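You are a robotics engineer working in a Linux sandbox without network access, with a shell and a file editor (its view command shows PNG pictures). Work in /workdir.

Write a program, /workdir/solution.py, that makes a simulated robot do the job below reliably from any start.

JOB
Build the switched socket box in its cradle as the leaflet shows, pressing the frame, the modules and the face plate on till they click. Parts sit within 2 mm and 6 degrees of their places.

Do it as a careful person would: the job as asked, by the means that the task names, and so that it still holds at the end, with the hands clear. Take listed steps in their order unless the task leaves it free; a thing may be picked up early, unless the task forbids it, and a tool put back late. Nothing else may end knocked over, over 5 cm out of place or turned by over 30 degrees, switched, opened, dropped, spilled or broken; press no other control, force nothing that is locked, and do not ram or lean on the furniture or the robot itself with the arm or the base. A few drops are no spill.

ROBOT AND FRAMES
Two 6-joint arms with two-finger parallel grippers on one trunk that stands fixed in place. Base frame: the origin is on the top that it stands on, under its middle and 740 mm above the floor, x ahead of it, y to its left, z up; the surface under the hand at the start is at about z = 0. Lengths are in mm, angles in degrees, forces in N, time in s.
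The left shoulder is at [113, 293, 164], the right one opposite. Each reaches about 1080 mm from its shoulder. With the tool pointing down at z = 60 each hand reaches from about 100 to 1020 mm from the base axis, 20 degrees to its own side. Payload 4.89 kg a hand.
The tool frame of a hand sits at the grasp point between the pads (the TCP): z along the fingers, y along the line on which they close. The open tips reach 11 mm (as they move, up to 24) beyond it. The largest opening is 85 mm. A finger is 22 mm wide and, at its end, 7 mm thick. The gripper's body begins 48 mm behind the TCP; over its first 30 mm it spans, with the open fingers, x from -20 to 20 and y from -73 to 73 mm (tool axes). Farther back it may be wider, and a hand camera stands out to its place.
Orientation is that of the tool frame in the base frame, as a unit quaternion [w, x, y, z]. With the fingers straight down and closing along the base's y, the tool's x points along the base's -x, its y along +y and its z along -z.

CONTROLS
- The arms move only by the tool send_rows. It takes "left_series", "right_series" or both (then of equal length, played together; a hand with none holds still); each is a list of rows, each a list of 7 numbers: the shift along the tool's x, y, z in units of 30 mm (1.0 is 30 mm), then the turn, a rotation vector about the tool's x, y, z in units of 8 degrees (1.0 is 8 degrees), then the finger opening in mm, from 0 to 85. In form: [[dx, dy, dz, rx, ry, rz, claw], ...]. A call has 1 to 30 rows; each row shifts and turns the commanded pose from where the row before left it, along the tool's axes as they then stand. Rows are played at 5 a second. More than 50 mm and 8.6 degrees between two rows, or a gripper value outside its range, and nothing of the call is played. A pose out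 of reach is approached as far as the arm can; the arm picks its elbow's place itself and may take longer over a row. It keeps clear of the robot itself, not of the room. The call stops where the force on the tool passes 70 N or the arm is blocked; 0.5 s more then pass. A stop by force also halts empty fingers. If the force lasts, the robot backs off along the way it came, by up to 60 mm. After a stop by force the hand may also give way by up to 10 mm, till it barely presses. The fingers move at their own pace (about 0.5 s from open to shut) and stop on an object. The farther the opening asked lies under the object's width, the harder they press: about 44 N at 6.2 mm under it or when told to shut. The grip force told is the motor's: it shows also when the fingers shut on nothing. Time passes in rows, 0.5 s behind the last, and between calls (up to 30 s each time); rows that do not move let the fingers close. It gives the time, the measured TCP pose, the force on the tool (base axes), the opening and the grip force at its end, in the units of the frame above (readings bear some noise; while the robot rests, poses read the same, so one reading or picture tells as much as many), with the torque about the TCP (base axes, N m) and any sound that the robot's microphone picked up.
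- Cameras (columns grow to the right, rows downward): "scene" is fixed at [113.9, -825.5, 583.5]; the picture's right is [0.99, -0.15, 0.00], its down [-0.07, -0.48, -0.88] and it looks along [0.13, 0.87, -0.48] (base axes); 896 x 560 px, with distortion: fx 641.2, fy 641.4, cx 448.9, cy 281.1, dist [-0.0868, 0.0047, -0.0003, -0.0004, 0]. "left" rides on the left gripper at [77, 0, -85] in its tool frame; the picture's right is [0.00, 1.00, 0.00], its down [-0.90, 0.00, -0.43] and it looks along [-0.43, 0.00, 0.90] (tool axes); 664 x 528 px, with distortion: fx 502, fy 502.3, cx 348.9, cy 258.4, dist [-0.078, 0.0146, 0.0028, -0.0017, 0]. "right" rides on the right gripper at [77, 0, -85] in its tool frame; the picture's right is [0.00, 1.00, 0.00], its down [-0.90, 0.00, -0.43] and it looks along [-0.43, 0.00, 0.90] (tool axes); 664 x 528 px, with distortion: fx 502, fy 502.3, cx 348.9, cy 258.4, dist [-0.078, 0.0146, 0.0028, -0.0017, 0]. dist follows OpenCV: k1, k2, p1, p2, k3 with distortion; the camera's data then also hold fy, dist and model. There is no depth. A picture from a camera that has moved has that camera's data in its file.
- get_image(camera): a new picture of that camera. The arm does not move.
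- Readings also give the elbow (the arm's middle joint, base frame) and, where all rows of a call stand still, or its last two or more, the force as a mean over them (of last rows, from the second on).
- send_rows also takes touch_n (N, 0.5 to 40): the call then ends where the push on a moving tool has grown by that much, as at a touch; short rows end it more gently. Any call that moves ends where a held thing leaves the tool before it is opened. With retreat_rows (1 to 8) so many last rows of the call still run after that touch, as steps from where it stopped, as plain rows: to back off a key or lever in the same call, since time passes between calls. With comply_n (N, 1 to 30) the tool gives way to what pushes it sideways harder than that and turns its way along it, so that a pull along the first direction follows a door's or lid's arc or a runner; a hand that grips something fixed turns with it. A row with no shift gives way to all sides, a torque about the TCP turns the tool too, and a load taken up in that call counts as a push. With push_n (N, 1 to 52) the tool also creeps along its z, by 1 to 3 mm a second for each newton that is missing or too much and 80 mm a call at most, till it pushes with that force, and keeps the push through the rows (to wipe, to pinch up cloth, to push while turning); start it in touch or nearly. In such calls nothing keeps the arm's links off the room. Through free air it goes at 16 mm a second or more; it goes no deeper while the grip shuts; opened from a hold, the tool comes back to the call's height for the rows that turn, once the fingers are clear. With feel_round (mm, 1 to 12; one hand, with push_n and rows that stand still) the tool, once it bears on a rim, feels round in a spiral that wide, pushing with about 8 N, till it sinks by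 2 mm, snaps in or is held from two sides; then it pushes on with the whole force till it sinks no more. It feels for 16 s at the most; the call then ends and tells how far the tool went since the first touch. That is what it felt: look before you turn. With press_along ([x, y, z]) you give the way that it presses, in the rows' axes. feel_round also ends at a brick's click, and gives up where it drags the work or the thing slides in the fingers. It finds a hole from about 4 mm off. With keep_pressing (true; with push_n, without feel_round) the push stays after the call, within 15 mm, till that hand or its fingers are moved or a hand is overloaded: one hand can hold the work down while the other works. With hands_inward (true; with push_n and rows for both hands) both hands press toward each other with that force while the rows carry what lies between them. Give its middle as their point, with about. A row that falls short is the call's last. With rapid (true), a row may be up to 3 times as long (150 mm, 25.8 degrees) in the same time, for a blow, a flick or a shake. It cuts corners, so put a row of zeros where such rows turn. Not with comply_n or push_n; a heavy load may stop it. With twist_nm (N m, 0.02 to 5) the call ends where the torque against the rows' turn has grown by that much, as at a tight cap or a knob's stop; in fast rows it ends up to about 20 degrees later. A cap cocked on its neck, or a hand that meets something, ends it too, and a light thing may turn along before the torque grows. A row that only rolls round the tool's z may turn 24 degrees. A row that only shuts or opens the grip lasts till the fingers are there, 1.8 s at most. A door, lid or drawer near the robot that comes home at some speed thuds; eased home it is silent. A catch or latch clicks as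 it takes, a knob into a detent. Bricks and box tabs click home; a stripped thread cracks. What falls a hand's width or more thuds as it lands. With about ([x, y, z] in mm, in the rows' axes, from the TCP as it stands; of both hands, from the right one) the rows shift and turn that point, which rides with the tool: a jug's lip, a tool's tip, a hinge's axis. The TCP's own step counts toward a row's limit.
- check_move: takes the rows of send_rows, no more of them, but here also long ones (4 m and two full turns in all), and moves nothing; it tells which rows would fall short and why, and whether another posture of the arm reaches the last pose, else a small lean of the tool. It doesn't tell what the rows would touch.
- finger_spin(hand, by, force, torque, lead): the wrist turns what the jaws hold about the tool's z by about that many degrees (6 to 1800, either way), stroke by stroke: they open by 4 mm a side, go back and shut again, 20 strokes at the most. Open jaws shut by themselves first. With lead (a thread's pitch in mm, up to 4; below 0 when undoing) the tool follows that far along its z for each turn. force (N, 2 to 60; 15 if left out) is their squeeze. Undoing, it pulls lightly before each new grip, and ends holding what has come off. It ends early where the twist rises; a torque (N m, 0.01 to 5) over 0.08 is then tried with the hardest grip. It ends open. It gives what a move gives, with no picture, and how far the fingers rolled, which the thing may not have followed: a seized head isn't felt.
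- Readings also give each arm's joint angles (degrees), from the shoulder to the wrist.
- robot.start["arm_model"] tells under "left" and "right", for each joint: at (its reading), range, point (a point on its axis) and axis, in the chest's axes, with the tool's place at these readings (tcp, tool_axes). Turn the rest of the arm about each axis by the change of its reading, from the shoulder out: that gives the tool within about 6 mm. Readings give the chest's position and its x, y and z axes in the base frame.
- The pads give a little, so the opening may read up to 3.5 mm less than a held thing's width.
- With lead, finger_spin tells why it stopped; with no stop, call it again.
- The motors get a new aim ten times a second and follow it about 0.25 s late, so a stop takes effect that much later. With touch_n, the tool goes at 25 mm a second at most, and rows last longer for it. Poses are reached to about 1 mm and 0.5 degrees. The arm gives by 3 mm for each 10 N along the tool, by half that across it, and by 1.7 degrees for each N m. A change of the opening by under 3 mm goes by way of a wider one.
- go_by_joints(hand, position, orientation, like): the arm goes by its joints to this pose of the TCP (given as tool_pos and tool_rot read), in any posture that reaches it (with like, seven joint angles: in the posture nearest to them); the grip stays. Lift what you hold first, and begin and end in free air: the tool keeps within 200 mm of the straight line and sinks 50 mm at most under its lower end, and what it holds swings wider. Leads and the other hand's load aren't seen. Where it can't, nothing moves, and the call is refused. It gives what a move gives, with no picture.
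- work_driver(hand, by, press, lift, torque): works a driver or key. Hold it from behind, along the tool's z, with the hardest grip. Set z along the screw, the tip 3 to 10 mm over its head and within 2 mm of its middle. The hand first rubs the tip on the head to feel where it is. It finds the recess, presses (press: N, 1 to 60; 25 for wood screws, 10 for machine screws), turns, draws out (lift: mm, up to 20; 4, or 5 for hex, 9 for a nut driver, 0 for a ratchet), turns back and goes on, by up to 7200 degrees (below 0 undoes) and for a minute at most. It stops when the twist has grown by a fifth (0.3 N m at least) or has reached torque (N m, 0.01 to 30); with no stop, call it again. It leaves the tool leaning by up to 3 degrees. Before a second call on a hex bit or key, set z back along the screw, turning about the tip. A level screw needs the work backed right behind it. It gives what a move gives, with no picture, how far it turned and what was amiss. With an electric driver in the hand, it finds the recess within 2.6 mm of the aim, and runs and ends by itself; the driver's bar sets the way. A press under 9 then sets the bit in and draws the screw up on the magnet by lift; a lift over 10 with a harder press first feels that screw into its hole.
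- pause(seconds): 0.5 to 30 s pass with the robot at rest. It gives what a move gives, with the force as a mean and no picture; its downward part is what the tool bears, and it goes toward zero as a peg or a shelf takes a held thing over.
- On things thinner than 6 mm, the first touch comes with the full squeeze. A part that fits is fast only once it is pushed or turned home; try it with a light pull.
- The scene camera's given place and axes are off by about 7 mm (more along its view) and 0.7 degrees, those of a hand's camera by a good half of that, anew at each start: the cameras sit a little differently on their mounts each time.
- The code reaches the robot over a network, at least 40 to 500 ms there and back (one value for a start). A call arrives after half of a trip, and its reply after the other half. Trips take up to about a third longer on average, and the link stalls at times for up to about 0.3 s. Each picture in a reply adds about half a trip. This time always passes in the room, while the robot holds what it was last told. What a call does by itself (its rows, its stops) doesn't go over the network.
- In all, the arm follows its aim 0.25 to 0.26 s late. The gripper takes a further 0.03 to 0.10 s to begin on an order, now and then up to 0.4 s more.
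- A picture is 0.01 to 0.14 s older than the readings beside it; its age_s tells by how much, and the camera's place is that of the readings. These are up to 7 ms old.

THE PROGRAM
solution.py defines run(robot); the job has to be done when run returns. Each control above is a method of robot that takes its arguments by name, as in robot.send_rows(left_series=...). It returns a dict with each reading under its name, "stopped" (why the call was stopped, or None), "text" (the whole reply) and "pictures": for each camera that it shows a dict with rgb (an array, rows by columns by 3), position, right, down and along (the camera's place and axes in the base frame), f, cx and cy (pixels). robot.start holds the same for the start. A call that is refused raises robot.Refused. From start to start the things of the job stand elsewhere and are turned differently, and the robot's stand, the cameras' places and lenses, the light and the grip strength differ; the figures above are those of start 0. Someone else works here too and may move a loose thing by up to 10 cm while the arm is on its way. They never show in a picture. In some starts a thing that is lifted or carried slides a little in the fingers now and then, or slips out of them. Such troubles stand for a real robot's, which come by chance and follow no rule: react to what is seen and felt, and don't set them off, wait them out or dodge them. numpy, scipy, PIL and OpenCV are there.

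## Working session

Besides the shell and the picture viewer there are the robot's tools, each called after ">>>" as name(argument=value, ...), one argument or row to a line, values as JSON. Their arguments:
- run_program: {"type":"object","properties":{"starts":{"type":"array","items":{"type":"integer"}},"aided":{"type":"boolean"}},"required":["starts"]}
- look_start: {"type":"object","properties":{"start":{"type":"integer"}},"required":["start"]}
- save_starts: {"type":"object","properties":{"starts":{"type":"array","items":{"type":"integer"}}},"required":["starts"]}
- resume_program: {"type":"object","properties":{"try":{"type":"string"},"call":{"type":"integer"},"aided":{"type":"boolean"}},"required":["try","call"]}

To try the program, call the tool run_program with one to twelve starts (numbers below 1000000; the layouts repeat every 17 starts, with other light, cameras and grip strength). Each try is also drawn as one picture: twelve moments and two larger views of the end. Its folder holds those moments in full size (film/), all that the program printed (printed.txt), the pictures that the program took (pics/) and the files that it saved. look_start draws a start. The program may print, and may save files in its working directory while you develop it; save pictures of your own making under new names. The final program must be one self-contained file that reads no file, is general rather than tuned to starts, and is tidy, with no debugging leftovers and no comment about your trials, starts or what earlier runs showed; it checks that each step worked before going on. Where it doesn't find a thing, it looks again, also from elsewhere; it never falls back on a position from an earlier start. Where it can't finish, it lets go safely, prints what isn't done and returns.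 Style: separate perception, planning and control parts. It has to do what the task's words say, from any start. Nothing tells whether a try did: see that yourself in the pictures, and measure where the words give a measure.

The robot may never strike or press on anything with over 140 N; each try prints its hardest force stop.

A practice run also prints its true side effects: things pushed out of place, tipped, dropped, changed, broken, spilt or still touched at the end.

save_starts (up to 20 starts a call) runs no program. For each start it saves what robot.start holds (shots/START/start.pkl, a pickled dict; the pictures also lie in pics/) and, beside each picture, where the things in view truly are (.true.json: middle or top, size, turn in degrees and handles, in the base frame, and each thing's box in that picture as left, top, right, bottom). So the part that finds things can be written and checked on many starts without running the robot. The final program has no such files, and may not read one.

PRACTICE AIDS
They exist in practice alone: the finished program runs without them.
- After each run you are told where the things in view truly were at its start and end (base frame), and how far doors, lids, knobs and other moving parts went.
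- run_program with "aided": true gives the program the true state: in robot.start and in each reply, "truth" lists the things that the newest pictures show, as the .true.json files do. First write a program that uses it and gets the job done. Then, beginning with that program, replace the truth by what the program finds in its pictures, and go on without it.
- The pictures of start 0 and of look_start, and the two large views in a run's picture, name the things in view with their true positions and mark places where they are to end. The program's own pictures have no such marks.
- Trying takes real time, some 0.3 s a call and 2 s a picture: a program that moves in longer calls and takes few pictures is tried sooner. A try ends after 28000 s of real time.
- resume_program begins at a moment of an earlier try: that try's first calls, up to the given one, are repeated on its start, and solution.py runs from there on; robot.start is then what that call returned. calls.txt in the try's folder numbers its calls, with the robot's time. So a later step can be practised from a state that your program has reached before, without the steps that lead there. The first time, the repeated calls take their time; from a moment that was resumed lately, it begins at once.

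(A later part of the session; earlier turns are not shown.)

View /tmp/a.png

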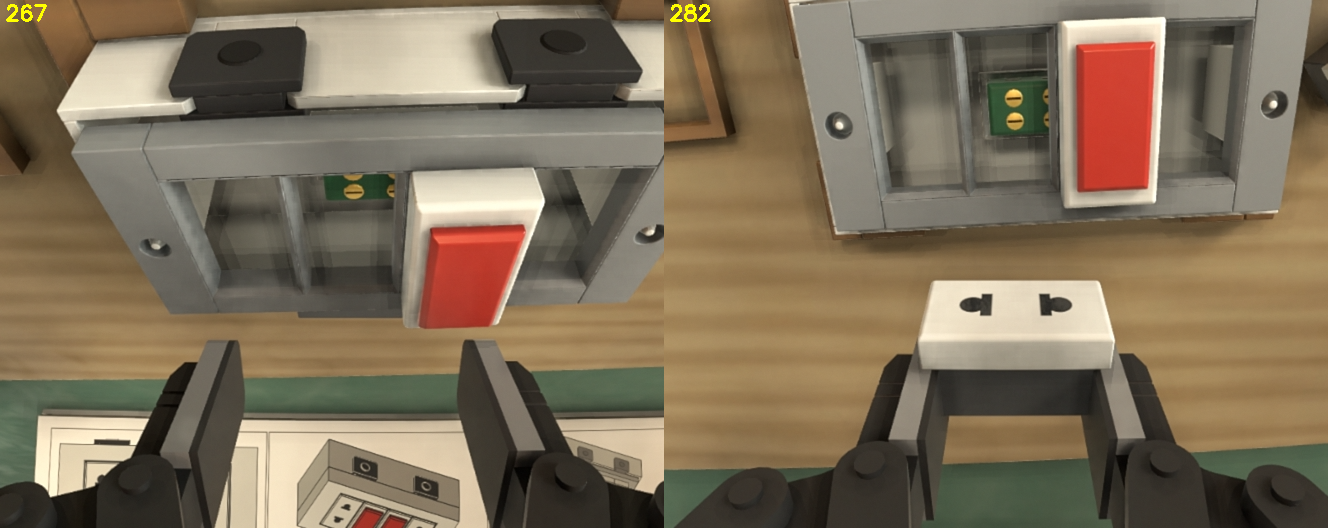

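```bash
cd /workdir/dev; wc -l src/*.py; cat src/00_head.py src/10_shapes.py src/15_parts.py
```

```text
   101 src/00_head.py
   121 src/10_shapes.py
   137 src/15_parts.py
   182 src/20_view.py
   364 src/22_colour.py
   179 src/25_bench.py
   280 src/30_kin.py
   162 src/35_grasp.py
    89 src/40_control.py
   244 src/45_hands.py
   188 src/50_job.py
  2047 total
"""Builds the switched socket box in its cradle, step by step as the leaflet shows.

Parts of the program: frames and shapes, perception, planning, control, the job.
Lengths are in mm and angles in degrees; a pose is a 4 x 4 matrix in the robot's base frame.
"""
import itertools
from dataclasses import dataclass, replace
from functools import cached_property, lru_cache

import cv2
import numpy as np
from scipy.spatial import ConvexHull
from scipy.spatial.distance import cdist
from scipy.spatial.transform import Rotation

# ======================================================================================
# Frames
# ======================================================================================

UP = np.array([0.0, 0.0, 1.0])


def pose(rotation=None, position=(0.0, 0.0, 0.0)):
    matrix = np.eye(4)
    if rotation is not None:
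        matrix[:3, :3] = rotation
    matrix[:3, 3] = position
    return matrix


def shift(x=0.0, y=0.0, z=0.0):
    return pose(None, (x, y, z))


def turn(axis, degrees):
    """A turn about "x", "y" or "z"."""
    cos, sin = np.cos(np.radians(degrees)), np.sin(np.radians(degrees))
    i, j = {"x": (1, 2), "y": (2, 0), "z": (0, 1)}[axis]
    matrix = np.eye(4)
    matrix[i, i], matrix[i, j], matrix[j, i], matrix[j, j] = cos, -sin, sin, cos
    return matrix


def twist(vector):
    """The pose of a shift (first three numbers) and a rotation vector in degrees (last three)."""
    return pose(cv2.Rodrigues(np.radians(np.asarray(vector[3:6], float)))[0], vector[:3])


def untwist(matrix):
    spin = (matrix[(2, 0, 1), (1, 2, 0)] - matrix[(1, 2, 0), (2, 0, 1)]) / 2
    sine, cosine = np.linalg.norm(spin), (np.trace(matrix[:3, :3]) - 1.0) / 2
    if cosine < -0.9:
        return np.concatenate([matrix[:3, 3], Rotation.from_matrix(matrix[:3, :3]).as_rotvec(degrees=True)])
    return np.concatenate([matrix[:3, 3], spin * np.degrees(np.arctan2(sine, cosine)) / max(sine, 1e-12)])


def inverse(matrix):
    return pose(matrix[:3, :3].T, -matrix[:3, :3].T @ matrix[:3, 3])


def apply(matrix, points):
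    return np.asarray(points, float) @ matrix[:3, :3].T + matrix[:3, 3]


def unit(vectors):
    return vectors / np.maximum(np.linalg.norm(vectors, axis=-1, keepdims=True), 1e-9)


def gap(first, second):
    """Distance and angle between two poses."""
    vector = untwist(inverse(first) @ second)
    return np.linalg.norm(vector[:3]), np.linalg.norm(vector[3:])


def blend(first, second, share):
    return first @ twist(untwist(inverse(first) @ second) * share)


def wrap(degrees):
    return (degrees + 180.0) % 360.0 - 180.0


def heading(vector):
    return np.degrees(np.arctan2(vector[1], vector[0]))


def angle_between(first, second):
    return np.degrees(np.arccos(np.clip(unit(first) @ unit(second), -1.0, 1.0)))


def swing(start, end):
    """The smallest rotation that takes one direction to another."""
    axis = unit(np.cross(start, end))
    return twist(np.r_[0.0, 0.0, 0.0, axis * angle_between(start, end)])


def turned_in_place(matrix, rotation):
    return pose(rotation[:3, :3] @ matrix[:3, :3], matrix[:3, 3])


TOOL_DOWN = turn("y", 180.0)


# ======================================================================================
# Shapes
# ======================================================================================

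MAT, WOOD, BROWN, WHITE, GREY, DARK, RED, GREEN, BRASS, UNKNOWN = range(10)


def box(xs, ys, zs):
    """The corners of a box; a single number stands for minus to plus that number."""
    return np.array(list(itertools.product(*[(-span, span) if np.isscalar(span) else span for span in (xs, ys, zs)])), float)


def bevelled(x, y, zs, bevel):
    """The corners of a box whose top edges are cut off."""
    return np.vstack([box(x, y, (zs[0], zs[1] - bevel)), box(x - bevel, y - bevel, (zs[1] - bevel, zs[1]))])


def slab(outline, ys):
    """An outline in x and z, drawn out along y."""
    return np.array([(x, y, z) for x, z in outline for y in ys], float)


def circle(x, y, radius):
    angles = np.radians(np.arange(22.5, 360.0, 45.0))
    return np.c_[x + 1.05 * radius * np.cos(angles), y + 1.05 * radius * np.sin(angles)]


def disc(x, y, radius, zs):
    return np.array([(*point, z) for point in circle(x, y, radius) for z in zs])


def mirrored(solids, axis):
    """The solids together with their mirror images across x = 0 (axis 0) or y = 0 (axis 1)."""
    return solids + [(points * np.where(np.arange(3) == axis, -1.0, 1.0), material) for points, material in solids]


class Shape:
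    """A rigid thing made of convex solids, each given by its corners and its material."""

    def __init__(self, solids, spacing=2.0):
        self.solids, self.spacing = solids, spacing
        self.corners = np.vstack([points for points, _ in solids])
        self.low, self.high = self.corners.min(axis=0), self.corners.max(axis=0)
        self.middle, self.half = (self.low + self.high) / 2, (self.high - self.low) / 2
        self.hulls = [ConvexHull(points) for points, _ in solids]
        planes = [hull.equations[np.unique(hull.equations.round(4) + 0.0, axis=0, return_index=True)[1]] for hull in self.hulls]
        self.planes = np.vstack(planes)
        self.plane_solid = np.repeat(np.arange(len(solids)), [len(faces) for faces in planes])
        self.first_plane = np.searchsorted(self.plane_solid, np.arange(len(solids)))
        self.materials = np.array([material for _, material in solids])

    def cast(self, origins, rays):
        """Where rays first meet the shape: distance (infinite for a miss), material and face normal."""
        slopes = rays @ self.planes[:, :3].T + 1e-9
        distances = -(origins @ self.planes[:, :3].T + self.planes[:, 3]) / slopes
        entries = np.where(slopes < 0.0, distances, -np.inf)
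        enter = np.maximum.reduceat(entries, self.first_plane, axis=1)
        leave = np.minimum.reduceat(np.where(slopes > 0.0, distances, np.inf), self.first_plane, axis=1)
        enter[(enter > leave) | (enter < 0.0)] = np.inf
        solid = enter.argmin(axis=1)
        face = np.where(self.plane_solid == solid[:, None], entries, -np.inf).argmax(axis=1)
        return enter.min(axis=1), self.materials[solid], self.planes[face, :3]

    @cached_property
    def edges(self):
        """Points along the solids' edges, with the direction of each."""
        points, directions = [], []
        for hull in self.hulls:
            for face, corner in itertools.product(range(len(hull.simplices)), range(3)):
                other = hull.neighbors[face, corner]
                start, end = hull.points[np.delete(hull.simplices[face], corner)]
                length = np.linalg.norm(end - start)
                if other > face and length > 1.2 and hull.equations[face, :3] @ hull.equations[other, :3] < 0.99:
                    count = max(int(length / self.spacing), 1)
                    points.append(start + (np.arange(count)[:, None] + 0.5) / count * (end - start))
                    directions.append(np.tile((end - start) / length, (count, 1)))
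        return np.vstack(points), np.vstack(directions)

    @cached_property
    def skin(self):
        """Points spread over the outside, with the area that each stands for as a vector along its normal, and materials."""
        counts = np.ceil(2 * self.half / self.spacing).astype(int)
        steps = 2 * self.half / counts
        points, areas, materials = [], [], []
        for axis, sign in itertools.product(range(3), (-1.0, 1.0)):
            outward = sign * np.eye(3)[axis]
            spans = [[self.middle[i] + sign * (self.half[i] + 1.0)] if i == axis else
                     self.low[i] + (np.arange(counts[i]) + 0.5) * steps[i] for i in range(3)]
            origins = np.array(list(itertools.product(*spans)))
            distances, found, _ = self.cast(origins, np.tile(-outward, (len(origins), 1)))
            hit = np.isfinite(distances)
            points.append(origins[hit] - distances[hit, None] * outward)
            areas.append(np.tile(outward * steps.prod() / steps[axis], (hit.sum(), 1)))
            materials.append(found[hit])
        order = np.random.default_rng(0).permutation(sum(map(len, points)))
        return np.vstack(points)[order], np.vstack(areas)[order], np.concatenate(materials)[order]

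    def sample(self, count):
        """At most so many points of the skin, which together stand for all of it."""
        points, areas, materials = self.skin
        return points[:count], areas[:count] * max(len(points) / count, 1.0), materials[:count]


def cast(scene, origin, rays):
    """Where rays first meet a scene, a list of (shape, pose): distance, material, normal and place in the list."""
    distances, materials = np.full(len(rays), np.inf), np.full(len(rays), MAT)
    normals, owners = np.tile(UP, (len(rays), 1)), np.full(len(rays), -1)
    for owner, (shape, placed) in enumerate(scene):
        start, local = apply(inverse(placed), origin), rays @ placed[:3, :3] + 1e-9
        lows, highs = (shape.low - start) / local, (shape.high - start) / local
        enter, leave = np.minimum(lows, highs).max(axis=1), np.maximum(lows, highs).min(axis=1)
        near = np.flatnonzero((enter <= leave) & (leave > 0.0) & (enter < distances))
        if len(near):
            distance, material, normal = shape.cast(start, local[near])
            first = distance < distances[near]
            hit = near[first]
            distances[hit], materials[hit], owners[hit] = distance[first], material[first], owner
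            normals[hit] = normal[first] @ placed[:3, :3].T
    return distances, materials, normals, owners


# ======================================================================================
# The kit. Each thing's frame lies in the middle of its underside, with z up.
# ======================================================================================

def shell_shape():
    """The back shell; its notched wall is at -y."""
    front = (-30.0, -27.6)
    half = [box((57.6, 60.0), 30.0, (0.0, 30.0)),
            slab([(36.0, 0.0), (60.0, 0.0), (60.0, 30.0), (37.5, 30.0), (36.0, 28.5)], front),
            box((20.0, 36.0), front, (0.0, 12.0)),
            box((46.6, 57.6), 12.0, (0.0, 30.0)),
            np.vstack([disc(51.0, 0.0, 2.7, (30.0, 33.0)), disc(51.0, 0.0, 1.0, (36.5,))]),
            box((18.2, 18.9), (-7.0, 11.0), (0.0, 5.3))]
    whole = [box(60.0, 30.0, (0.0, 2.5)), box(60.0, (27.6, 30.0), (0.0, 30.0)),
             slab([(-20.0, 0.0), (20.0, 0.0), (20.0, 28.5), (18.5, 30.0), (-18.5, 30.0), (-20.0, 28.5)], front),
             box(18.9, (-7.0, -6.3), (0.0, 5.3)), box(18.9, (10.3, 11.0), (0.0, 5.3))]
    return Shape(mirrored([(points, WHITE) for points in half], 0) + [(points, WHITE) for points in whole], 2.5)


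def board_shape():
    """The work board with the cradle, the empty nests and the frame's stand, in the shell's frame."""
    cradle = [(box((40.0, 70.5), (30.8, 40.5), (0.0, 8.5)), BROWN), (box((60.8, 70.5), (15.0, 40.5), (0.0, 8.5)), BROWN)]
    nests = [box((x - 14.5, x + 14.5), (-40.0, 6.0), (0.0, 5.0)) for x in (111.0, 158.0, 205.0, 252.0)]
    nests += [box((x - 16.5, x + 16.5), (-33.5, -14.5), (0.0, 5.0)) for x in (-186.0, -243.0)]
    stand = box((-241.0, -139.0), (49.0, 91.0), (0.0, 10.0))
    return Shape([(box(280.0, (-60.0, 150.0), (-BOARD_THICKNESS, 0.0)), WOOD)] + mirrored(mirrored(cradle, 0), 1)
                 + [(points, BROWN) for points in nests + [stand]], 8.0)


def terminal_shape():
    screws = [(disc(x, y, 2.15, (13.0, 15.05)), BRASS) for x in (-3.05, 3.05) for y in (-10.0, 0.0, 10.0)]
    holes = [(slab(circle(y, 6.5, 2.0), (-6.95, 6.95))[:, (1, 0, 2)], BRASS) for y in (-10.0, 0.0, 10.0)]
    return Shape([(bevelled(6.85, 16.85, (0.2, 15.0), 1.2), GREEN)] + screws + holes, 1.5)


def entry_shape():
    flange = slab([(-8.8, 0.0), (8.8, 0.0), (10.95, 2.1), (10.95, 17.8), (-10.95, 17.8), (-10.95, 2.1)], (1.85, 4.2))
    return Shape(mirrored([(flange, DARK)], 1) + [(box(7.6, 1.85, (0.0, 17.8)), DARK)], 1.2)


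def frame_shape():
    def rail(inner, outer, length):
        return np.vstack([box((inner, outer), length, (0.0, 5.6)), box((inner + 1.2, outer), length, (5.6, 6.8))])

    ends = mirrored([(rail(42.5, 56.55, 26.5), GREY)], 0)
    sides = mirrored([(rail(17.4, 26.5, 56.55)[:, (1, 0, 2)], GREY)], 1)
    bars = [(np.vstack([box((x - 1.5, x + 1.5), 20.0, (0.0, 5.6)), box((x - 0.4, x + 0.4), 20.0, (6.7, 6.8))]), GREY)
            for x in (-22.0, 0.0, 22.0)]
    return Shape(ends + sides + bars, 2.5)


def module_shape(face):
    return Shape([(bevelled(10.6, 19.95, (17.9, 27.1), 1.2), WHITE), (box(8.5, 17.2, (0.2, 17.9)), DARK)] + face, 1.5)


def plate_shape():
    def rim(inner, outer, length):
        return [np.vstack([box((inner, outer), length, (13.0, 14.1)), box((inner, outer - 0.9), length - 0.9, (14.1, 15.0))]),
                box((outer - 2.55, outer), length, (0.0, 14.1))]

    ends = [(points, WHITE) for points in rim(44.5, 59.95, 30.0)]
    sides = [(points[:, (1, 0, 2)], WHITE) for points in rim(20.65, 30.0, 59.95)]
    return Shape(mirrored(ends, 0) + mirrored(sides, 1), 2.5)


@dataclass(eq=False)
class Kind:
    """A kind of part. It looks the same after a half turn about z and is fitted with the fingers closing along its y."""
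    name: str
    shape: Shape
    grip_zone: np.ndarray = None    # the box on whose sides the pads bear
    grip_depth: float = 0.0         # how far the finger tips go below the top of that box
    lead_in: float = 0.0            # the height over its seat at which the part meets the box
    entered: float = 0.0            # below this height over its seat it has found its way in
    press_opening: float = 0.0      # the opening at which the finger tips can press on it
    snaps: bool = False
    upright_bonus: float = 0.03

    @cached_property
    def rests(self):
        """The poses in which the part lies still on a level surface, with its middle over the origin."""
        hull, poses = ConvexHull(self.shape.corners), []
        for plane in hull.equations:
            corners = self.shape.corners[np.abs(self.shape.corners @ plane[:3] + plane[3]) < 0.2]
            lying = swing(plane[:3], -UP) if plane[2] < 0.999 else turn("x", 180.0)
            lying = shift(*-apply(lying, self.shape.middle)[:2], -plane[3]) @ lying
            steady = ConvexHull(apply(lying, corners)[:, :2]).equations[:, 2].max() < -0.28 * apply(lying, self.shape.middle)[2]
            if steady and not any(np.allclose(np.abs(other[2, :3]), np.abs(lying[2, :3]), atol=0.2)
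                                  and abs(other[2, 2] - lying[2, 2]) < 0.5 for other in poses):
                poses.append(lying)
        return sorted(poses, key=lambda lying: -lying[2, 2])

    @cached_property
    def ways_to_lie(self):
        """The rests, with those on a side both ways round."""
        return self.rests + [rest @ turn("z", 180.0) for rest in self.rests if abs(rest[2, 2]) < 0.99]


BOARD_THICKNESS = 9.0
LOW_FIXTURES = 21.0
BOARD = board_shape()
LEAFLET = Shape([(slab([(-2.0, 0.0), (193.0, 0.0), (186.0, 268.0), (-2.0, 3.0)], (-213.0, 213.0)), UNKNOWN)])
ROCKER = [(bevelled(7.9, 15.5, (26.0, 29.9), 1.2), RED)]
SLOTS = mirrored([(box(4.0, (5.3, 7.6), (26.0, 27.15)), DARK), (disc(0.0, 9.35, 2.8, (26.0, 27.15)), DARK)], 1)
MODULE_CAP = box(10.6, 20.0, (18.0, 27.0))

SHELL = Kind("back shell", shell_shape())
TERMINAL = Kind("terminal block", terminal_shape(), box(7.0, 17.0, (0.0, 15.0)), 8.5, 3.0, 1.9, upright_bonus=0.1)
ENTRY = Kind("cord entry", entry_shape(), box(11.0, 4.4, (0.0, 18.0)), 9.0, 18.0, 4.0, upright_bonus=0.05)
FRAME = Kind("frame", frame_shape(), box(56.5, 26.5, (0.0, 7.0)), 5.0, 6.5, 2.2, 39.0, True, upright_bonus=0.1)
SWITCH = Kind("switch", module_shape(ROCKER), MODULE_CAP, 6.8, 18.0, 13.5, 34.0, True)
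OUTLET = Kind("outlet", module_shape(SLOTS), MODULE_CAP, 6.8, 18.0, 13.5, 28.0, True)
PLATE = Kind("face plate", plate_shape(), box(60.0, 30.0, (0.0, 15.0)), 10.0, 8.0, 2.2, 44.0, True)
MODULES = (SWITCH, OUTLET)

# The leaflet's steps in their order: each part with its seat in the shell's frame.
LEAFLET_STEPS = [(TERMINAL, shift(0.0, 2.0, 2.5) @ turn("z", 90.0)),
                 (ENTRY, shift(-28.0, -28.8, 12.0)), (ENTRY, shift(28.0, -28.8, 12.0)),
                 (FRAME, shift(0.0, 0.0, 30.0)),
                 (SWITCH, shift(-11.0, 0.0, 19.0)), (SWITCH, shift(11.0, 0.0, 19.0)),
                 (OUTLET, shift(-33.0, 0.0, 19.0)), (OUTLET, shift(33.0, 0.0, 19.0)),
                 (PLATE, shift(0.0, 0.0, 30.0))]


def on_board(placed):
    """The pose made level and set on the board's top."""
    return shift(*placed[:2, 3], BOARD_THICKNESS) @ turn("z", heading(placed[:3, 0]))


@lru_cache(maxsize=None)
def box_shape(steps):
    """The shell with the parts of these steps in it."""
    parts = [(apply(seat, points), material) for kind, seat in (LEAFLET_STEPS[step] for step in steps)
             for points, material in kind.shape.solids]
    return Shape(SHELL.shape.solids + parts, 3.0)
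```

```bash
cd /workdir/dev; cat src/20_view.py src/22_colour.py
```

```text
# ======================================================================================
# Perception: pictures and edges
# ======================================================================================

LOOKS = np.array([[75, 108, 88], [150, 122, 80], [110, 76, 48], [205, 205, 205], [125, 130, 140],
                  [40, 40, 42], [185, 48, 42], [45, 112, 55], [150, 105, 45], [60, 60, 60]], float)


def stated_pose(picture):
    left, _, right = np.linalg.svd(np.array([picture["right"], picture["down"], picture["along"]]).T)
    return pose(left @ right, picture["position"])


@lru_cache(maxsize=None)
def finger_shape(opening):
    """What hides the scene from a hand's own camera, in the tool frame."""
    tip, inner = tip_depth(opening), opening / 2
    pad = box(11.3, (inner - 0.2, inner + 7.0), (tip - 39.0, tip + 0.3))
    bracket = box(12.0, (inner + 2.0, inner + 15.0), (tip - 45.0, tip - 4.0))
    links = np.vstack([box(20.0, (inner - 3.0, inner + 26.0), (tip - 60.0, tip - 33.0)), box(20.0, (10.0, 50.0 + 0.35 * opening), (-70.0, -45.0))])
    return Shape(mirrored([(pad, UNKNOWN), (bracket, UNKNOWN), (links, UNKNOWN)], 1))


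class View:
    """A picture from a hand's camera, with the place from which it was taken."""

    def __init__(self, picture, tool, mount, opening):
        self.rgb = cv2.GaussianBlur(picture["rgb"][..., :3].astype(np.float32), (0, 0), 0.7)
        self.size = np.array(self.rgb.shape[1::-1])
        self.focal = np.array([picture["f"], picture.get("fy", picture["f"])])
        self.centre = np.array([picture["cx"], picture["cy"]])
        self.distortion = np.array(picture.get("dist", np.zeros(5)), float)
        self.tool, self.pose = tool, tool @ mount
        self.fingers = (finger_shape(round(opening)), tool)
        self.fits = None

    @property
    def origin(self):
        return self.pose[:3, 3]

    def pixels(self, local):
        """The pixels of points given in the camera's frame."""
        depth = np.maximum(local[..., 2], 1.0)
        x, y = np.clip(local[..., 0] / depth, -1.5, 1.5), np.clip(local[..., 1] / depth, -1.5, 1.5)
        k1, k2, p1, p2, k3 = self.distortion
        square = x * x + y * y
        gain = 1.0 + square * (k1 + square * (k2 + square * k3))
        bent = [x * gain + 2 * p1 * x * y + p2 * (square + 2 * x * x), y * gain + p1 * (square + 2 * y * y) + 2 * p2 * x * y]
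        return np.stack(bent, axis=-1) * self.focal + self.centre

    def project(self, points):
        return self.pixels(apply(inverse(self.pose), points))

    def rays(self, pixels):
        matrix = np.array([[self.focal[0], 0.0, self.centre[0]], [0.0, self.focal[1], self.centre[1]], [0.0, 0.0, 1.0]])
        flat = cv2.undistortPoints(np.asarray(pixels, float).reshape(-1, 1, 2), matrix, self.distortion).reshape(-1, 2)
        return unit(np.c_[flat, np.ones(len(flat))]) @ self.pose[:3, :3].T

    def on_level(self, pixels, height):
        """Where the rays of pixels come down to a height."""
        rays = self.rays(pixels)
        return self.origin + rays * (height - self.origin[2]) / np.minimum(rays[:, 2:], -0.05)

    def inside(self, pixels, border=3.0):
        return np.all((pixels > border) & (pixels < self.size - 1 - border), axis=-1)

    def colours(self, pixels):
        pixels = pixels.astype(np.float32)
        return cv2.remap(self.rgb, pixels[..., 0], pixels[..., 1], cv2.INTER_LINEAR, borderMode=cv2.BORDER_REPLICATE)


class Contour:
    """The edges of a shape that should show in a view, and where they are found in it."""

    def __init__(self, view, shape, placed, scene):
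        self.view = view
        points, directions = shape.edges
        world = apply(placed, points)
        pixels = view.project(world)
        tangents = unit(view.project(apply(placed, points + 0.1 * directions)) - pixels)
        normals = tangents[:, ::-1] * (-1.0, 1.0)
        shown = np.flatnonzero(view.inside(pixels))
        expected = np.zeros((len(shown), 3))
        if len(shown):
            ranges = np.linalg.norm(world[shown] - view.origin, axis=1)
            everything = [(shape, placed), view.fingers, *scene]
            sides = [cast(everything, view.origin, view.rays(pixels[shown] + side * normals[shown])) for side in (-1.2, 1.2)]
            distances, materials, faces, owners = (np.array(column) for column in zip(*sides))
            offsets = np.minimum(distances, 5000.0) - ranges
            own = ((owners == 0) & (np.abs(offsets) < 2.5)).any(axis=0) & (offsets > -2.5).all(axis=0)
            shades = (0.75 + 0.25 * faces[..., 2]) * np.where((offsets > 3.0) & (owners == 0), 0.8, 1.0)
            looks = LOOKS[materials] * shades[..., None]
            expected = looks[1] - looks[0]
            distinct = np.linalg.norm(expected, axis=1) > 0.12 * np.linalg.norm(looks, axis=2).max(axis=0)
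            kept = own & distinct & (materials != UNKNOWN).all(axis=0)
            shown, expected = shown[kept], expected[kept]
        self.points, self.normals, self.expected = points[shown], normals[shown], unit(expected)
        self.found, self.weights = pixels[shown], np.zeros(len(shown))

    def search(self, placed, reach):
        """Looks across each edge, so many pixels far, for the best change of colour."""
        if not len(self.points):
            return
        pixels = self.view.project(apply(placed, self.points))
        steps = np.arange(-reach - 1.5, reach + 1.6, 0.5)
        lines = pixels[:, None] + self.normals[:, None] * steps[:, None]
        along = self.normals[:, None, ::-1] * (-1.0, 1.0)
        profiles = sum(self.view.colours(lines + side * along) for side in (-1.5, 0.0, 1.5)) / 3
        changes, steps = profiles[:, 2:] - profiles[:, :-2], steps[1:-1]
        strength = np.linalg.norm(changes, axis=2)
        agreement = 0.6 + 0.4 * (unit(changes) * self.expected[:, None]).sum(axis=2)
        peaks = np.zeros_like(strength)
        peaks[:, 1:-1] = (strength[:, 1:-1] >= strength[:, :-2]) & (strength[:, 1:-1] > strength[:, 2:])
        merits = peaks * np.sqrt(strength) * agreement * np.exp(-0.5 * (steps / reach) ** 2)
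        rows, best = np.arange(len(pixels)), np.clip(merits.argmax(axis=1), 1, len(steps) - 2)
        before, peak, after = (strength[rows, best + i] for i in (-1, 0, 1))
        offsets = steps[best] + 0.25 * np.clip((before - after) / np.minimum(before - 2 * peak + after, -1e-6), -1.0, 1.0)
        brightness = profiles[rows, best + 1].mean(axis=1)
        self.found = pixels + self.normals * offsets[:, None]
        self.weights = peaks[rows, best] * agreement[rows, best] * np.clip((peak - 1.0) / (3.0 + 0.07 * brightness), 0.0, 1.0)

    def misses(self, to_camera):
        """How many pixels each edge lies off what was found, with the shape at a pose in the camera's frame."""
        return ((self.view.pixels(apply(to_camera, self.points)) - self.found) * self.normals).sum(axis=1)


def solve(misses, weights, start, priors, tolerance, rounds=3):
    """Robust least squares: the values for which the weighted misses (pixels) and the priors (sigmas) are smallest."""
    values = np.array(start, float)
    for _ in range(rounds):
        errors, pulls = misses(values), priors(values)
        nudged = values + 0.01 * np.eye(len(values))
        slopes = np.array([misses(other) - errors for other in nudged]).T / 0.01
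        prior_slopes = np.array([priors(other) - pulls for other in nudged]).T / 0.01
        step = np.zeros(len(values))
        for _ in range(4):
            trust = weights / (1.0 + ((errors + slopes @ step) / tolerance) ** 2) ** 2 / (2.0 * tolerance) ** 2
            information = slopes.T @ (slopes * trust[:, None]) + prior_slopes.T @ prior_slopes
            step = -np.linalg.solve(information, slopes.T @ (trust * errors) + prior_slopes.T @ pulls)
        values += step
    return values


def fit_edges(views, shape, placed, scene, prior, sigmas, reaches=(6.0, 4.0, 2.5, 1.5), frame=None):
    """The pose at which a shape's edges match the views. The prior's sigmas hold along the axes of the given frame."""
    pivot = pose(None if frame is None else frame[:3, :3], apply(prior, shape.middle))
    local = inverse(pivot) @ prior
    values = untwist(inverse(pivot) @ placed @ inverse(local))
    for reach in reaches:
        contours = [Contour(view, shape, placed, scene) for view in views]
        for contour in contours:
            contour.search(placed, reach)
        cameras = [inverse(view.pose) @ pivot for view in views]

        def misses(vector):
            moved = twist(vector) @ local
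            return np.concatenate([contour.misses(camera @ moved) for contour, camera in zip(contours, cameras)])

        weights = np.concatenate([contour.weights for contour in contours])
        values = solve(misses, weights, values, lambda vector: vector / sigmas, reach / 2.0, 2)
        placed = pivot @ twist(values) @ local
    return placed, float((weights * (np.abs(misses(values)) < 1.0)).sum() / max(len(weights), 20))


def calibrate(views, shape, poses, scene, mount):
    """The camera's true pose in the tool frame and the pose of a shape on the board, from its pose as each view shows it."""
    placed, values = on_board(poses[0]), np.zeros(12)
    sigmas = np.array([5.0, 5.0, 5.0, 0.25, 0.25, 0.2, 20.0, 20.0, 0.05, 0.03, 0.03, 10.0])
    for tolerance in (30.0, 8.0, 2.0, 1.0, 0.7):
        contours = [Contour(view, shape, seen, scene) for view, seen in zip(views, poses)]
        for contour, seen in zip(contours, poses):
            contour.search(seen, 2.0)

        def misses(vector):
            camera, moved = mount @ twist(vector[:6]), placed @ twist(vector[6:])
            return np.concatenate([contour.misses(inverse(contour.view.tool @ camera) @ moved) for contour in contours])

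        weights = np.concatenate([contour.weights for contour in contours])
        values = solve(misses, weights, values, lambda vector: vector / sigmas, tolerance)
    return mount @ twist(values[:6]), placed @ twist(values[6:]), float((weights * (np.abs(misses(values)) < 1.0)).mean())


# ======================================================================================
# Perception: colours, and finding things by them
# ======================================================================================

# Per material, its looks in light, shade and glare: log brightness, log red/green, log blue/green, and their spreads.
TINTS = np.array([
    (MAT, 4.57, -0.21, -0.14, 0.16, 0.035, 0.025), (MAT, 4.10, -0.21, -0.16, 0.40, 0.045, 0.035),
    (MAT, 4.75, -0.13, -0.15, 0.14, 0.040, 0.025), (WOOD, 4.72, 0.17, -0.28, 0.18, 0.030, 0.035),
    (WOOD, 4.25, 0.19, -0.31, 0.40, 0.035, 0.045), (WOOD, 4.55, 0.00, -0.22, 0.25, 0.100, 0.035),
    (BROWN, 4.15, 0.28, -0.37, 0.45, 0.050, 0.060), (BROWN, 4.85, 0.24, -0.26, 0.20, 0.050, 0.050),
    (WHITE, 5.32, 0.03, -0.04, 0.17, 0.025, 0.025), (WHITE, 4.85, 0.04, -0.06, 0.30, 0.045, 0.040),
    (GREY, 4.80, 0.00, 0.00, 0.13, 0.022, 0.022), (GREY, 4.35, 0.02, -0.02, 0.30, 0.040, 0.040),
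    (DARK, 3.85, 0.04, -0.03, 0.22, 0.040, 0.035), (DARK, 3.30, 0.04, -0.07, 0.42, 0.075, 0.065),
    (DARK, 4.35, 0.04, -0.04, 0.35, 0.050, 0.050),
    (RED, 4.25, 1.03, -0.17, 0.30, 0.120, 0.060), (RED, 4.90, 0.60, -0.14, 0.30, 0.170, 0.060),
    (GREEN, 4.40, -0.58, -0.40, 0.22, 0.120, 0.045), (GREEN, 3.70, -0.63, -0.43, 0.35, 0.140, 0.060),
    (BRASS, 4.80, 0.21, -0.62, 0.30, 0.090, 0.130), (BRASS, 4.30, 0.25, -0.90, 0.30, 0.130, 0.150)], np.float32)


def tint_likelihood(tints, row):
    distance = np.square((tints - row[1:4]) / row[4:]) @ np.ones(3, np.float32)
    return np.square(1.0 / np.square(1.0 + distance / 6.0)) / row[4:].prod()


def material_fits(view):
    """For each material and pixel, how well the colour fits, from 0 to 1. The mat and the board give the white balance."""
    logs = np.log(view.rgb + 6.0)
    tints = np.dstack([logs.mean(axis=2), logs[..., 0] - logs[..., 1], logs[..., 2] - logs[..., 1]])
    samples, references = tints[::8, ::8].reshape(-1, 3), TINTS[(0, 3), 1:4]
    cast_of_light = np.zeros(3, np.float32)
    for spread in (0.09, 0.07, 0.05, 0.04, 0.04):
        offsets = samples[:, None] - references - cast_of_light
        weights = np.exp(-0.5 * np.square(offsets / (0.4, spread, spread)).sum(axis=2))
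        cast_of_light += (offsets * weights[..., None]).sum(axis=(0, 1)) / (weights.sum() + 20.0)
    tints -= cast_of_light
    likelihoods = np.zeros((UNKNOWN + 1, *tints.shape[:2]), np.float32)
    likelihoods[UNKNOWN] = 2.0
    for row in TINTS:
        likelihoods[int(row[0])] += tint_likelihood(tints, row)
    return np.sqrt(likelihoods / likelihoods.max(axis=0))


def outline(view, points):
    """The pixel polygon of a convex solid, or None if it lies behind the camera."""
    local = apply(inverse(view.pose), points)
    if np.ptp(local, axis=0).max() > 70.0:
        shares = np.linspace(0.0, 1.0, 9)[:, None, None, None]
        local = (shares * local[:, None] + (1.0 - shares) * local).reshape(-1, 3)
    local = local[local[:, 2] > 10.0]
    return cv2.convexHull(view.pixels(local).round().astype(np.int32)) if len(local) > 2 else None


class Evidence:
    """What each pixel of a view says for each material (up to 1) or for what is known to be there (down to -1)."""

    def __init__(self, view, scene):
        self.view, self.scene = view, list(scene)
        if view.fits is None:
            view.fits = material_fits(view)
        expected = np.zeros(view.fits.shape, np.uint8)
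        expected[:BROWN + 1] = 1
        for shape, placed in self.scene + [view.fingers]:
            margin = 1.5 * view.focal[0] / max(np.linalg.norm(apply(placed, shape.middle) - view.origin), 130.0)
            for points, material in shape.solids:
                polygon = outline(view, apply(placed, points)) if material > BROWN else None
                if polygon is not None:
                    cv2.fillConvexPoly(expected[material], polygon, 1)
                    cv2.polylines(expected[material], [polygon], True, 1, 1 if material == UNKNOWN else int(2 * margin) + 1)
        self.hidden = expected[UNKNOWN] > 0
        expected[UNKNOWN] = 1
        self.odds = (view.fits - (view.fits * expected).max(axis=0)) * ~self.hidden
        self.odds[:, (0, -1)] = self.odds[:, :, (0, -1)] = 0.0
        self.unexplained = self.odds[WHITE:UNKNOWN].max(axis=0) > 0.35

    def index(self, materials, pixels):
        """Where the odds of materials at pixels lie in the flattened array."""
        width, height = self.view.size
        columns = np.minimum(np.maximum(pixels[..., 0] + 0.5, 0.0), width - 1.0).astype(np.int32)
        rows = np.minimum(np.maximum(pixels[..., 1] + 0.5, 0.0), height - 1.0).astype(np.int32)
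        return (materials * height + rows) * width + columns

    def at(self, materials, pixels):
        return self.odds.take(self.index(materials, pixels))


def poses_around(pivot, vectors):
    """The pivot's pose after each of many shifts and turns along its own axes."""
< truncated lines 272-281 >
...oints, areas, materials = shape.sample(600)
    points, areas = apply(placed, points), areas @ placed[:3, :3].T
    shown = []
    for evidence in evidences:
        sights = points - evidence.view.origin
        ranges, facing = np.linalg.norm(sights, axis=1), -(unit(sights) * unit(areas)).sum(axis=1)
        distances = cast([(shape, placed), *evidence.scene], evidence.view.origin, unit(sights))[0]
        shown.append(np.where(facing > 0.0, distances > ranges - 4.0, facing > -0.3))
    points, areas = apply(inverse(pivot), points), areas @ pivot[:3, :3]
    mean, spread = np.zeros(6), np.array(sigmas, float)
    for _ in range(rounds):
        vectors = mean + spread * random.standard_normal((100, 6))
        merits = np.zeros(len(vectors))
        for evidence, keep in zip(evidences, shown):
            to_camera = inverse(evidence.view.pose) @ poses_around(pivot, vectors)
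            turned = to_camera[:, :3, :3].transpose(0, 2, 1)
            local = points[keep] @ turned + to_camera[:, None, :3, 3]
            weights = np.maximum(-((areas[keep] @ turned) * local).sum(axis=2), 0.0) / np.maximum(local[..., 2], 50.0) ** 3
            merits += (weights * evidence.at(materials[keep], evidence.view.pixels(local))).sum(axis=1)
        merits -= 0.004 * np.abs(merits).max() * np.square(vectors / np.maximum(sigmas, 1e-6)).sum(axis=1)
        best = vectors[np.argsort(-merits)[:12]]
        mean, spread = best.mean(axis=0), 0.35 * spread + 0.75 * best.std(axis=0)
    return pivot @ twist(mean) @ inverse(pivot) @ placed


def agreement(evidence, shape, placed):
    """How well a posed shape explains the colours (up to 1; small brass marks count extra), and the share of it in view."""
    view = evidence.view
    corners = view.project(apply(placed, shape.corners))
    scale = view.focal[0] / np.linalg.norm(apply(placed, shape.middle) - view.origin)
    low, high = corners.min(axis=0) - 4.0 * scale, corners.max(axis=0) + 4.0 * scale
    stride = max(np.sqrt(np.prod(high - low) / 3000.0), 1.0)
    grid = np.dstack(np.meshgrid(np.arange(low[0], high[0], stride), np.arange(low[1], high[1], stride)))
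    pixels = grid.reshape(-1, 2)
    rays = view.rays(pixels)
    distances, materials = cast([(shape, placed)], view.origin, rays)[:2]
    columns, rows = np.clip(pixels + 0.5, 0, view.size - 1).astype(int).T
    covered, open_to_view = np.isfinite(distances), view.inside(pixels, 0.0) & ~evidence.hidden[rows, columns]
    shown = covered & open_to_view & (cast(evidence.scene, view.origin, rays)[0] > distances - 3.0)
    kernel = np.ones((2 * int(3.0 * scale / stride + 0.5) + 1,) * 2, np.uint8)
    around = cv2.dilate(covered.reshape(grid.shape[:2]).astype(np.uint8), kernel).ravel().astype(bool) & ~covered
    spill = (around & open_to_view & evidence.unexplained[rows, columns]).sum()
    odds = evidence.odds[:, rows[shown], columns[shown]]
    due = odds[materials[shown], np.arange(shown.sum())]
    support = due - 0.5 * (odds[np.unique(shape.materials)].max(axis=0) - due)
    weights = np.where((BRASS in shape.materials) & ((materials[shown] == BRASS) | (odds[BRASS] > 0.35)), 3.0, 1.0)
    return float((support @ weights - 0.5 * spill) / max(weights.sum(), 10)), float(shown.sum() / max(covered.sum(), 1))


def level_under(scene, points, ceiling=300.0):
    """The height of the table, or of what is known to stand on it and ends below a ceiling, under points."""
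    heights = np.zeros(len(points))
    for shape, placed in scene:
        above = apply(inverse(placed), np.c_[points[:, :2], np.full(len(points), ceiling)])
        heights = np.maximum(heights, ceiling - shape.cast(above, np.tile(-placed[2, :3], (len(points), 1)))[0])
    return heights


def support_level(scene, points, height):
    """The level on which a part rests whose middle is at about this height over these points."""
    return np.percentile(level_under(scene, points, max(height + 2.0, LOW_FIXTURES)), 80, method="lower")


def set_down(scene, shape, placed, origin):
    """The pose moved along the line of sight from an origin till the shape rests on the scene."""
    middle = apply(placed, shape.middle)
    footprint = middle + 0.75 * (apply(placed, shape.sample(100)[0]) - middle)
    rise = support_level(scene, footprint, middle[2]) - apply(placed, shape.corners)[:, 2].min()
    return shift(*(rise * (origin - middle) / (origin - middle)[2])) @ placed


def spot_before(view, scene, pixel):
    """The point on a pixel's line of sight that lies a little before the known scene."""
    ray = view.rays([pixel])
    behind = min(cast(scene, view.origin, ray)[0][0], np.linalg.norm(view.on_level([pixel], 0.0) - view.origin))
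    return view.origin + (behind - 10.0) * ray[0]


@dataclass(eq=False)
class Sighting:
    """A part as the pictures show it."""
    kind: Kind
    pose: np.ndarray
    colours: float
    edges: float
    share: float
    distance: float
    inspected: bool = False
    failures: int = 0

    @property
    def merit(self):
        """How well the pictures bear it out, with a little in favour of a part that stands upright."""
        return self.colours + self.edges + self.kind.upright_bonus * self.pose[2, 2]

    @property
    def clarity(self):
        return self.merit * min(self.share / 0.9, 1.0) + 0.3 * (self.distance < 280.0) + 0.3 * self.inspected

    @property
    def middle(self):
        return apply(self.pose, self.kind.shape.middle)

    @property
    def tilt(self):
        return angle_between(self.pose[:3, 2], UP)


def blobs(evidence):
    """Patches of unexplained pixels that are big enough for a part, the biggest first: pixels and area in square mm."""
    view = evidence.view
    size = max(int(round(1.2 * view.focal[0] / view.origin[2])), 3)
    mask = cv2.morphologyEx(evidence.unexplained.astype(np.uint8), cv2.MORPH_CLOSE, np.ones((2, 2), np.uint8))
    mask = cv2.morphologyEx(mask, cv2.MORPH_OPEN, np.ones((size, size), np.uint8))
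    count, labels, stats, centres = cv2.connectedComponentsWithStats(cv2.dilate(mask, np.ones((size + 1, size + 1), np.uint8)))
    ranges = np.linalg.norm(view.on_level(centres, 15.0) - view.origin, axis=1)
    found = []
    for label in np.flatnonzero(stats[:, 4] * (ranges / view.focal[0]) ** 2 > 70.0):
        pixels = np.argwhere((labels == label) & (mask > 0))[:, ::-1]
        if label and len(pixels):
            found.append((pixels, len(pixels) * (ranges[label] / view.focal[0]) ** 2))
    return sorted(found, key=lambda blob: -blob[1])


def guesses(evidence, pixels, area, shape, rests):
    """For each way of lying, the rough pose at which a shape covers most of a blob, with the area covered."""
    view = evidence.view
    low, high = pixels.min(axis=0), pixels.max(axis=0)
    centre = (low + high) / 2
    spot = spot_before(view, evidence.scene, centre)
    level = support_level(evidence.scene, spot + box(4.0, 4.0, 0.0), spot[2])
    sight = view.origin - spot
    stride = int(max(3.5 * view.focal[0] / np.linalg.norm(sight), np.sqrt(np.prod(high - low + 1.0) / 200.0)))
    seeds = np.dstack(np.meshgrid(*[np.arange(-span, span + 1) for span in (high - low) // (2 * stride)])).reshape(-1, 2) * stride
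    points, areas, materials = shape.sample(260)
    for rest in rests:
        height = level + apply(rest, shape.middle)[2]
        spot = view.on_level([centre], height)[0]
        yaws = np.arange(0.0, 180.0 if abs(rest[2, 2]) > 0.99 else 360.0, 7.5 if shape.half[0] > 30.0 else 15.0)
        poses = poses_around(shift(*spot[:2], level), np.c_[np.zeros((len(yaws), 5)), yaws]) @ rest
        weights = np.maximum(unit(sight) @ poses[:, :3, :3] @ areas.T, 0.0)
        if weights.sum(axis=1).min() > 3.5 * area:
            continue
        indices = evidence.index(materials, view.project(points @ poses[:, :3, :3].transpose(0, 2, 1) + poses[:, None, :3, 3]))
        merits = np.array([evidence.odds.take(index[weight > 0.0] + (seeds @ (1, view.size[0]))[:, None], mode="clip")
                           @ weight[weight > 0.0] for index, weight in zip(indices, weights)])
        best, seed = np.unravel_index(merits.argmax(), merits.shape)
        if merits.max() > 0.15 * weights[best].sum():
            yield merits.max(), shift(*(view.on_level([centre + seeds[seed]], height)[0] - spot)) @ poses[best]


LYING_STILL = np.array([3.0, 3.0, 0.8, 0.4, 0.4, 10.0])
LYING_ASKEW = np.array([4.0, 4.0, 4.0, 12.0, 12.0, 10.0])
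LYING_ANYHOW = np.array([7.0, 7.0, 9.0, 28.0, 28.0, 20.0])


def measure(evidences, kind, placed, sigmas, frame=None):
    """A part's pose in some views, first by its colours and then by its edges, with how well both agree."""
    views, scene = [evidence.view for evidence in evidences], evidences[0].scene
    rough = fit_colours(evidences, kind.shape, placed, sigmas, frame)
    reach = np.linalg.norm(apply(rough, kind.shape.middle) - views[-1].origin)
    reaches = (5.0, 3.0, 2.0, 1.5) if reach < 280.0 else (3.0, 1.5)
    fitted, edges = fit_edges(views, kind.shape, rough, scene, placed, sigmas, reaches, frame)
    colours, shares = np.array([agreement(evidence, kind.shape, fitted) for evidence in evidences]).T
    return Sighting(kind, fitted, float(colours @ shares / max(shares.sum(), 0.4)), edges, float(shares.max()), reach)


def identify(evidence, pixels, area, kinds):
    """The parts that a blob may be, the likeliest first."""
    candidates = [(merit, kind, placed) for kind in kinds for merit, placed in guesses(evidence, pixels, area, kind.shape, kind.rests)]
    candidates.sort(key=lambda candidate: -candidate[0])
    sightings = []
    for merit, kind, placed in candidates[:5]:
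        if merit > 0.65 * candidates[0][0]:
            placed = set_down(evidence.scene, kind.shape, placed, evidence.view.origin)
            sightings.append(measure([evidence], kind, placed, LYING_STILL))
    return sorted(sightings, key=lambda sighting: -sighting.merit)


def find_parts(view, scene, kinds, on_table):
    """All loose parts that a view shows in front of a known scene."""
    found, tried = [], []
    for _ in range(3):
        evidence = Evidence(view, scene + [(sighting.kind.shape, sighting.pose) for sighting in found])
        evidence.scene, known = list(scene), len(found)
        for pixels, area in blobs(evidence):
            spot = view.on_level([pixels.mean(axis=0)], 15.0)[0]
            if area < 15000.0 and on_table(spot) and not any(np.linalg.norm(spot - other) < 5.0 for other in tried):
                tried.append(spot)
                found += [sighting for sighting in identify(evidence, pixels, area, kinds)[:1] if sighting.merit > 0.55]
        if len(found) == known:
            break
    return found


def scrutinise(evidences, spot, kinds):
    """The part that close views show near a spot, however it lies, or None."""
    starts = []
    for evidence in evidences:
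        centre = evidence.view.project(spot)
        near = [(np.linalg.norm(pixels[::7] - centre, axis=1).min(), pixels, area) for pixels, area in blobs(evidence)]
        distance, pixels, area = min(near, key=lambda blob: blob[0], default=(np.inf, None, None))
        if distance < 70.0:
            starts += [start for start in identify(evidence, pixels, area, kinds)[:3] if np.linalg.norm(start.middle - spot) < 60.0]
    best = None
    for sigmas, handicap, good in ((LYING_STILL, 0.0, 0.0), (LYING_ASKEW, 0.09, np.inf), (LYING_ANYHOW, 0.12, 1.15)):
        if best is None or best[0] < good:
            for start in starts:
                sighting = measure(evidences, start.kind, start.pose, sigmas)
                if best is None or sighting.merit - handicap > best[0]:
                    best = (sighting.merit - handicap, sighting)


def find_box(view, shape):
    """The pose of the shell, with what is in it, in a view, or None. It may be turned the wrong way round."""
    evidence, kind, sightings = Evidence(view, []), Kind("box", shape), []
    for pixels, area in blobs(evidence):
        if 4000.0 < area < 25000.0:
            for _, placed in guesses(evidence, pixels, area, shape, [shift(z=BOARD_THICKNESS)]):
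                sightings += [measure([evidence], kind, placed @ turn("z", flip), np.array([4.0, 4.0, 5.0, 0.4, 0.4, 5.0]))
                              for flip in (0.0, 180.0)]
    best = max(sightings, key=lambda sighting: sighting.clarity, default=None)
    return best.pose if best is not None and best.clarity > 1.3 else None


def survey_box(views, shape, candidates, scene, mount):
    """The camera's pose in the tool frame and the box's pose, from views all round it and its rough poses; None if they disagree."""
    sigmas = np.array([7.0, 7.0, 5.0, 0.5, 0.5, 1.5])
    evidences = [Evidence(view, scene) for view in views]
    fits = max(([fit_edges([evidence.view], shape, fit_colours([evidence], shape, rough, sigmas), scene, rough, sigmas,
                           (10.0, 6.0, 4.0, 2.5, 1.5)) for evidence in evidences] for rough in candidates),
               key=lambda found: sum(edges for _, edges in found))
    clear = [(view, placed) for view, (placed, edges) in zip(views, fits) if edges > 0.4]
    if len(clear) < 3:
        return None
    mount, placed, edges = calibrate([view for view, _ in clear], shape, [placed for _, placed in clear], scene, mount)
    return (mount, placed) if edges > 0.4 else None


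def board_turn(views, shell):
    """The board's pose in the shell's frame: the same or turned half round, whichever covers more wood."""
    def wood(turned):
        points = apply(shell @ turned, [(x, y, 0.0) for x in range(-270, 280, 20) for y in range(-50, 150, 10)])
        seen = [(view, pixels[view.inside(pixels)].astype(int)) for view in views for pixels in [view.project(points)]]
        return sum(view.fits[WOOD, pixels[:, 1], pixels[:, 0]].sum() for view, pixels in seen)

    return max((np.eye(4), turn("z", 180.0)), key=wood)


def find_leaflet(view):
    """The pose of the leaflet's foot, a long straight border with the mat before it and paper behind, or None."""
    cell, fits = 3.0, material_fits(view)
    ground = np.dstack(np.meshgrid(np.arange(250.0, 750.0, cell), np.arange(-550.0, 550.0, cell), 0.0))
    pixels = view.project(ground).astype(np.float32)
    paper = cv2.remap(fits[[WHITE, GREY]].max(axis=0) - fits[MAT], pixels[..., 0], pixels[..., 1], cv2.INTER_LINEAR)
    offsets = np.dstack(np.meshgrid(np.arange(-40, 41) * cell, np.arange(-85, 86) * cell, 0.0))
    best = (0.45, None)
    for yaw in np.arange(-24.0, 25.0, 1.5):
        x, y, _ = np.moveaxis(apply(turn("z", -yaw), offsets), -1, 0)
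        sheet = (x > 0.0) & (x < 12.0) & (np.abs(y) < 210.0)
        mat = (np.abs(x) < 12.0) & (np.abs(y) < 245.0) & ~sheet
        merits = cv2.filter2D(paper, -1, (sheet * 1.0 - mat) / (sheet.sum() + mat.sum()), borderType=cv2.BORDER_CONSTANT)
        if merits.max() > best[0]:
            best = (merits.max(), shift(*ground[np.unravel_index(merits.argmax(), merits.shape)]) @ turn("z", yaw))
    return best[1]
```

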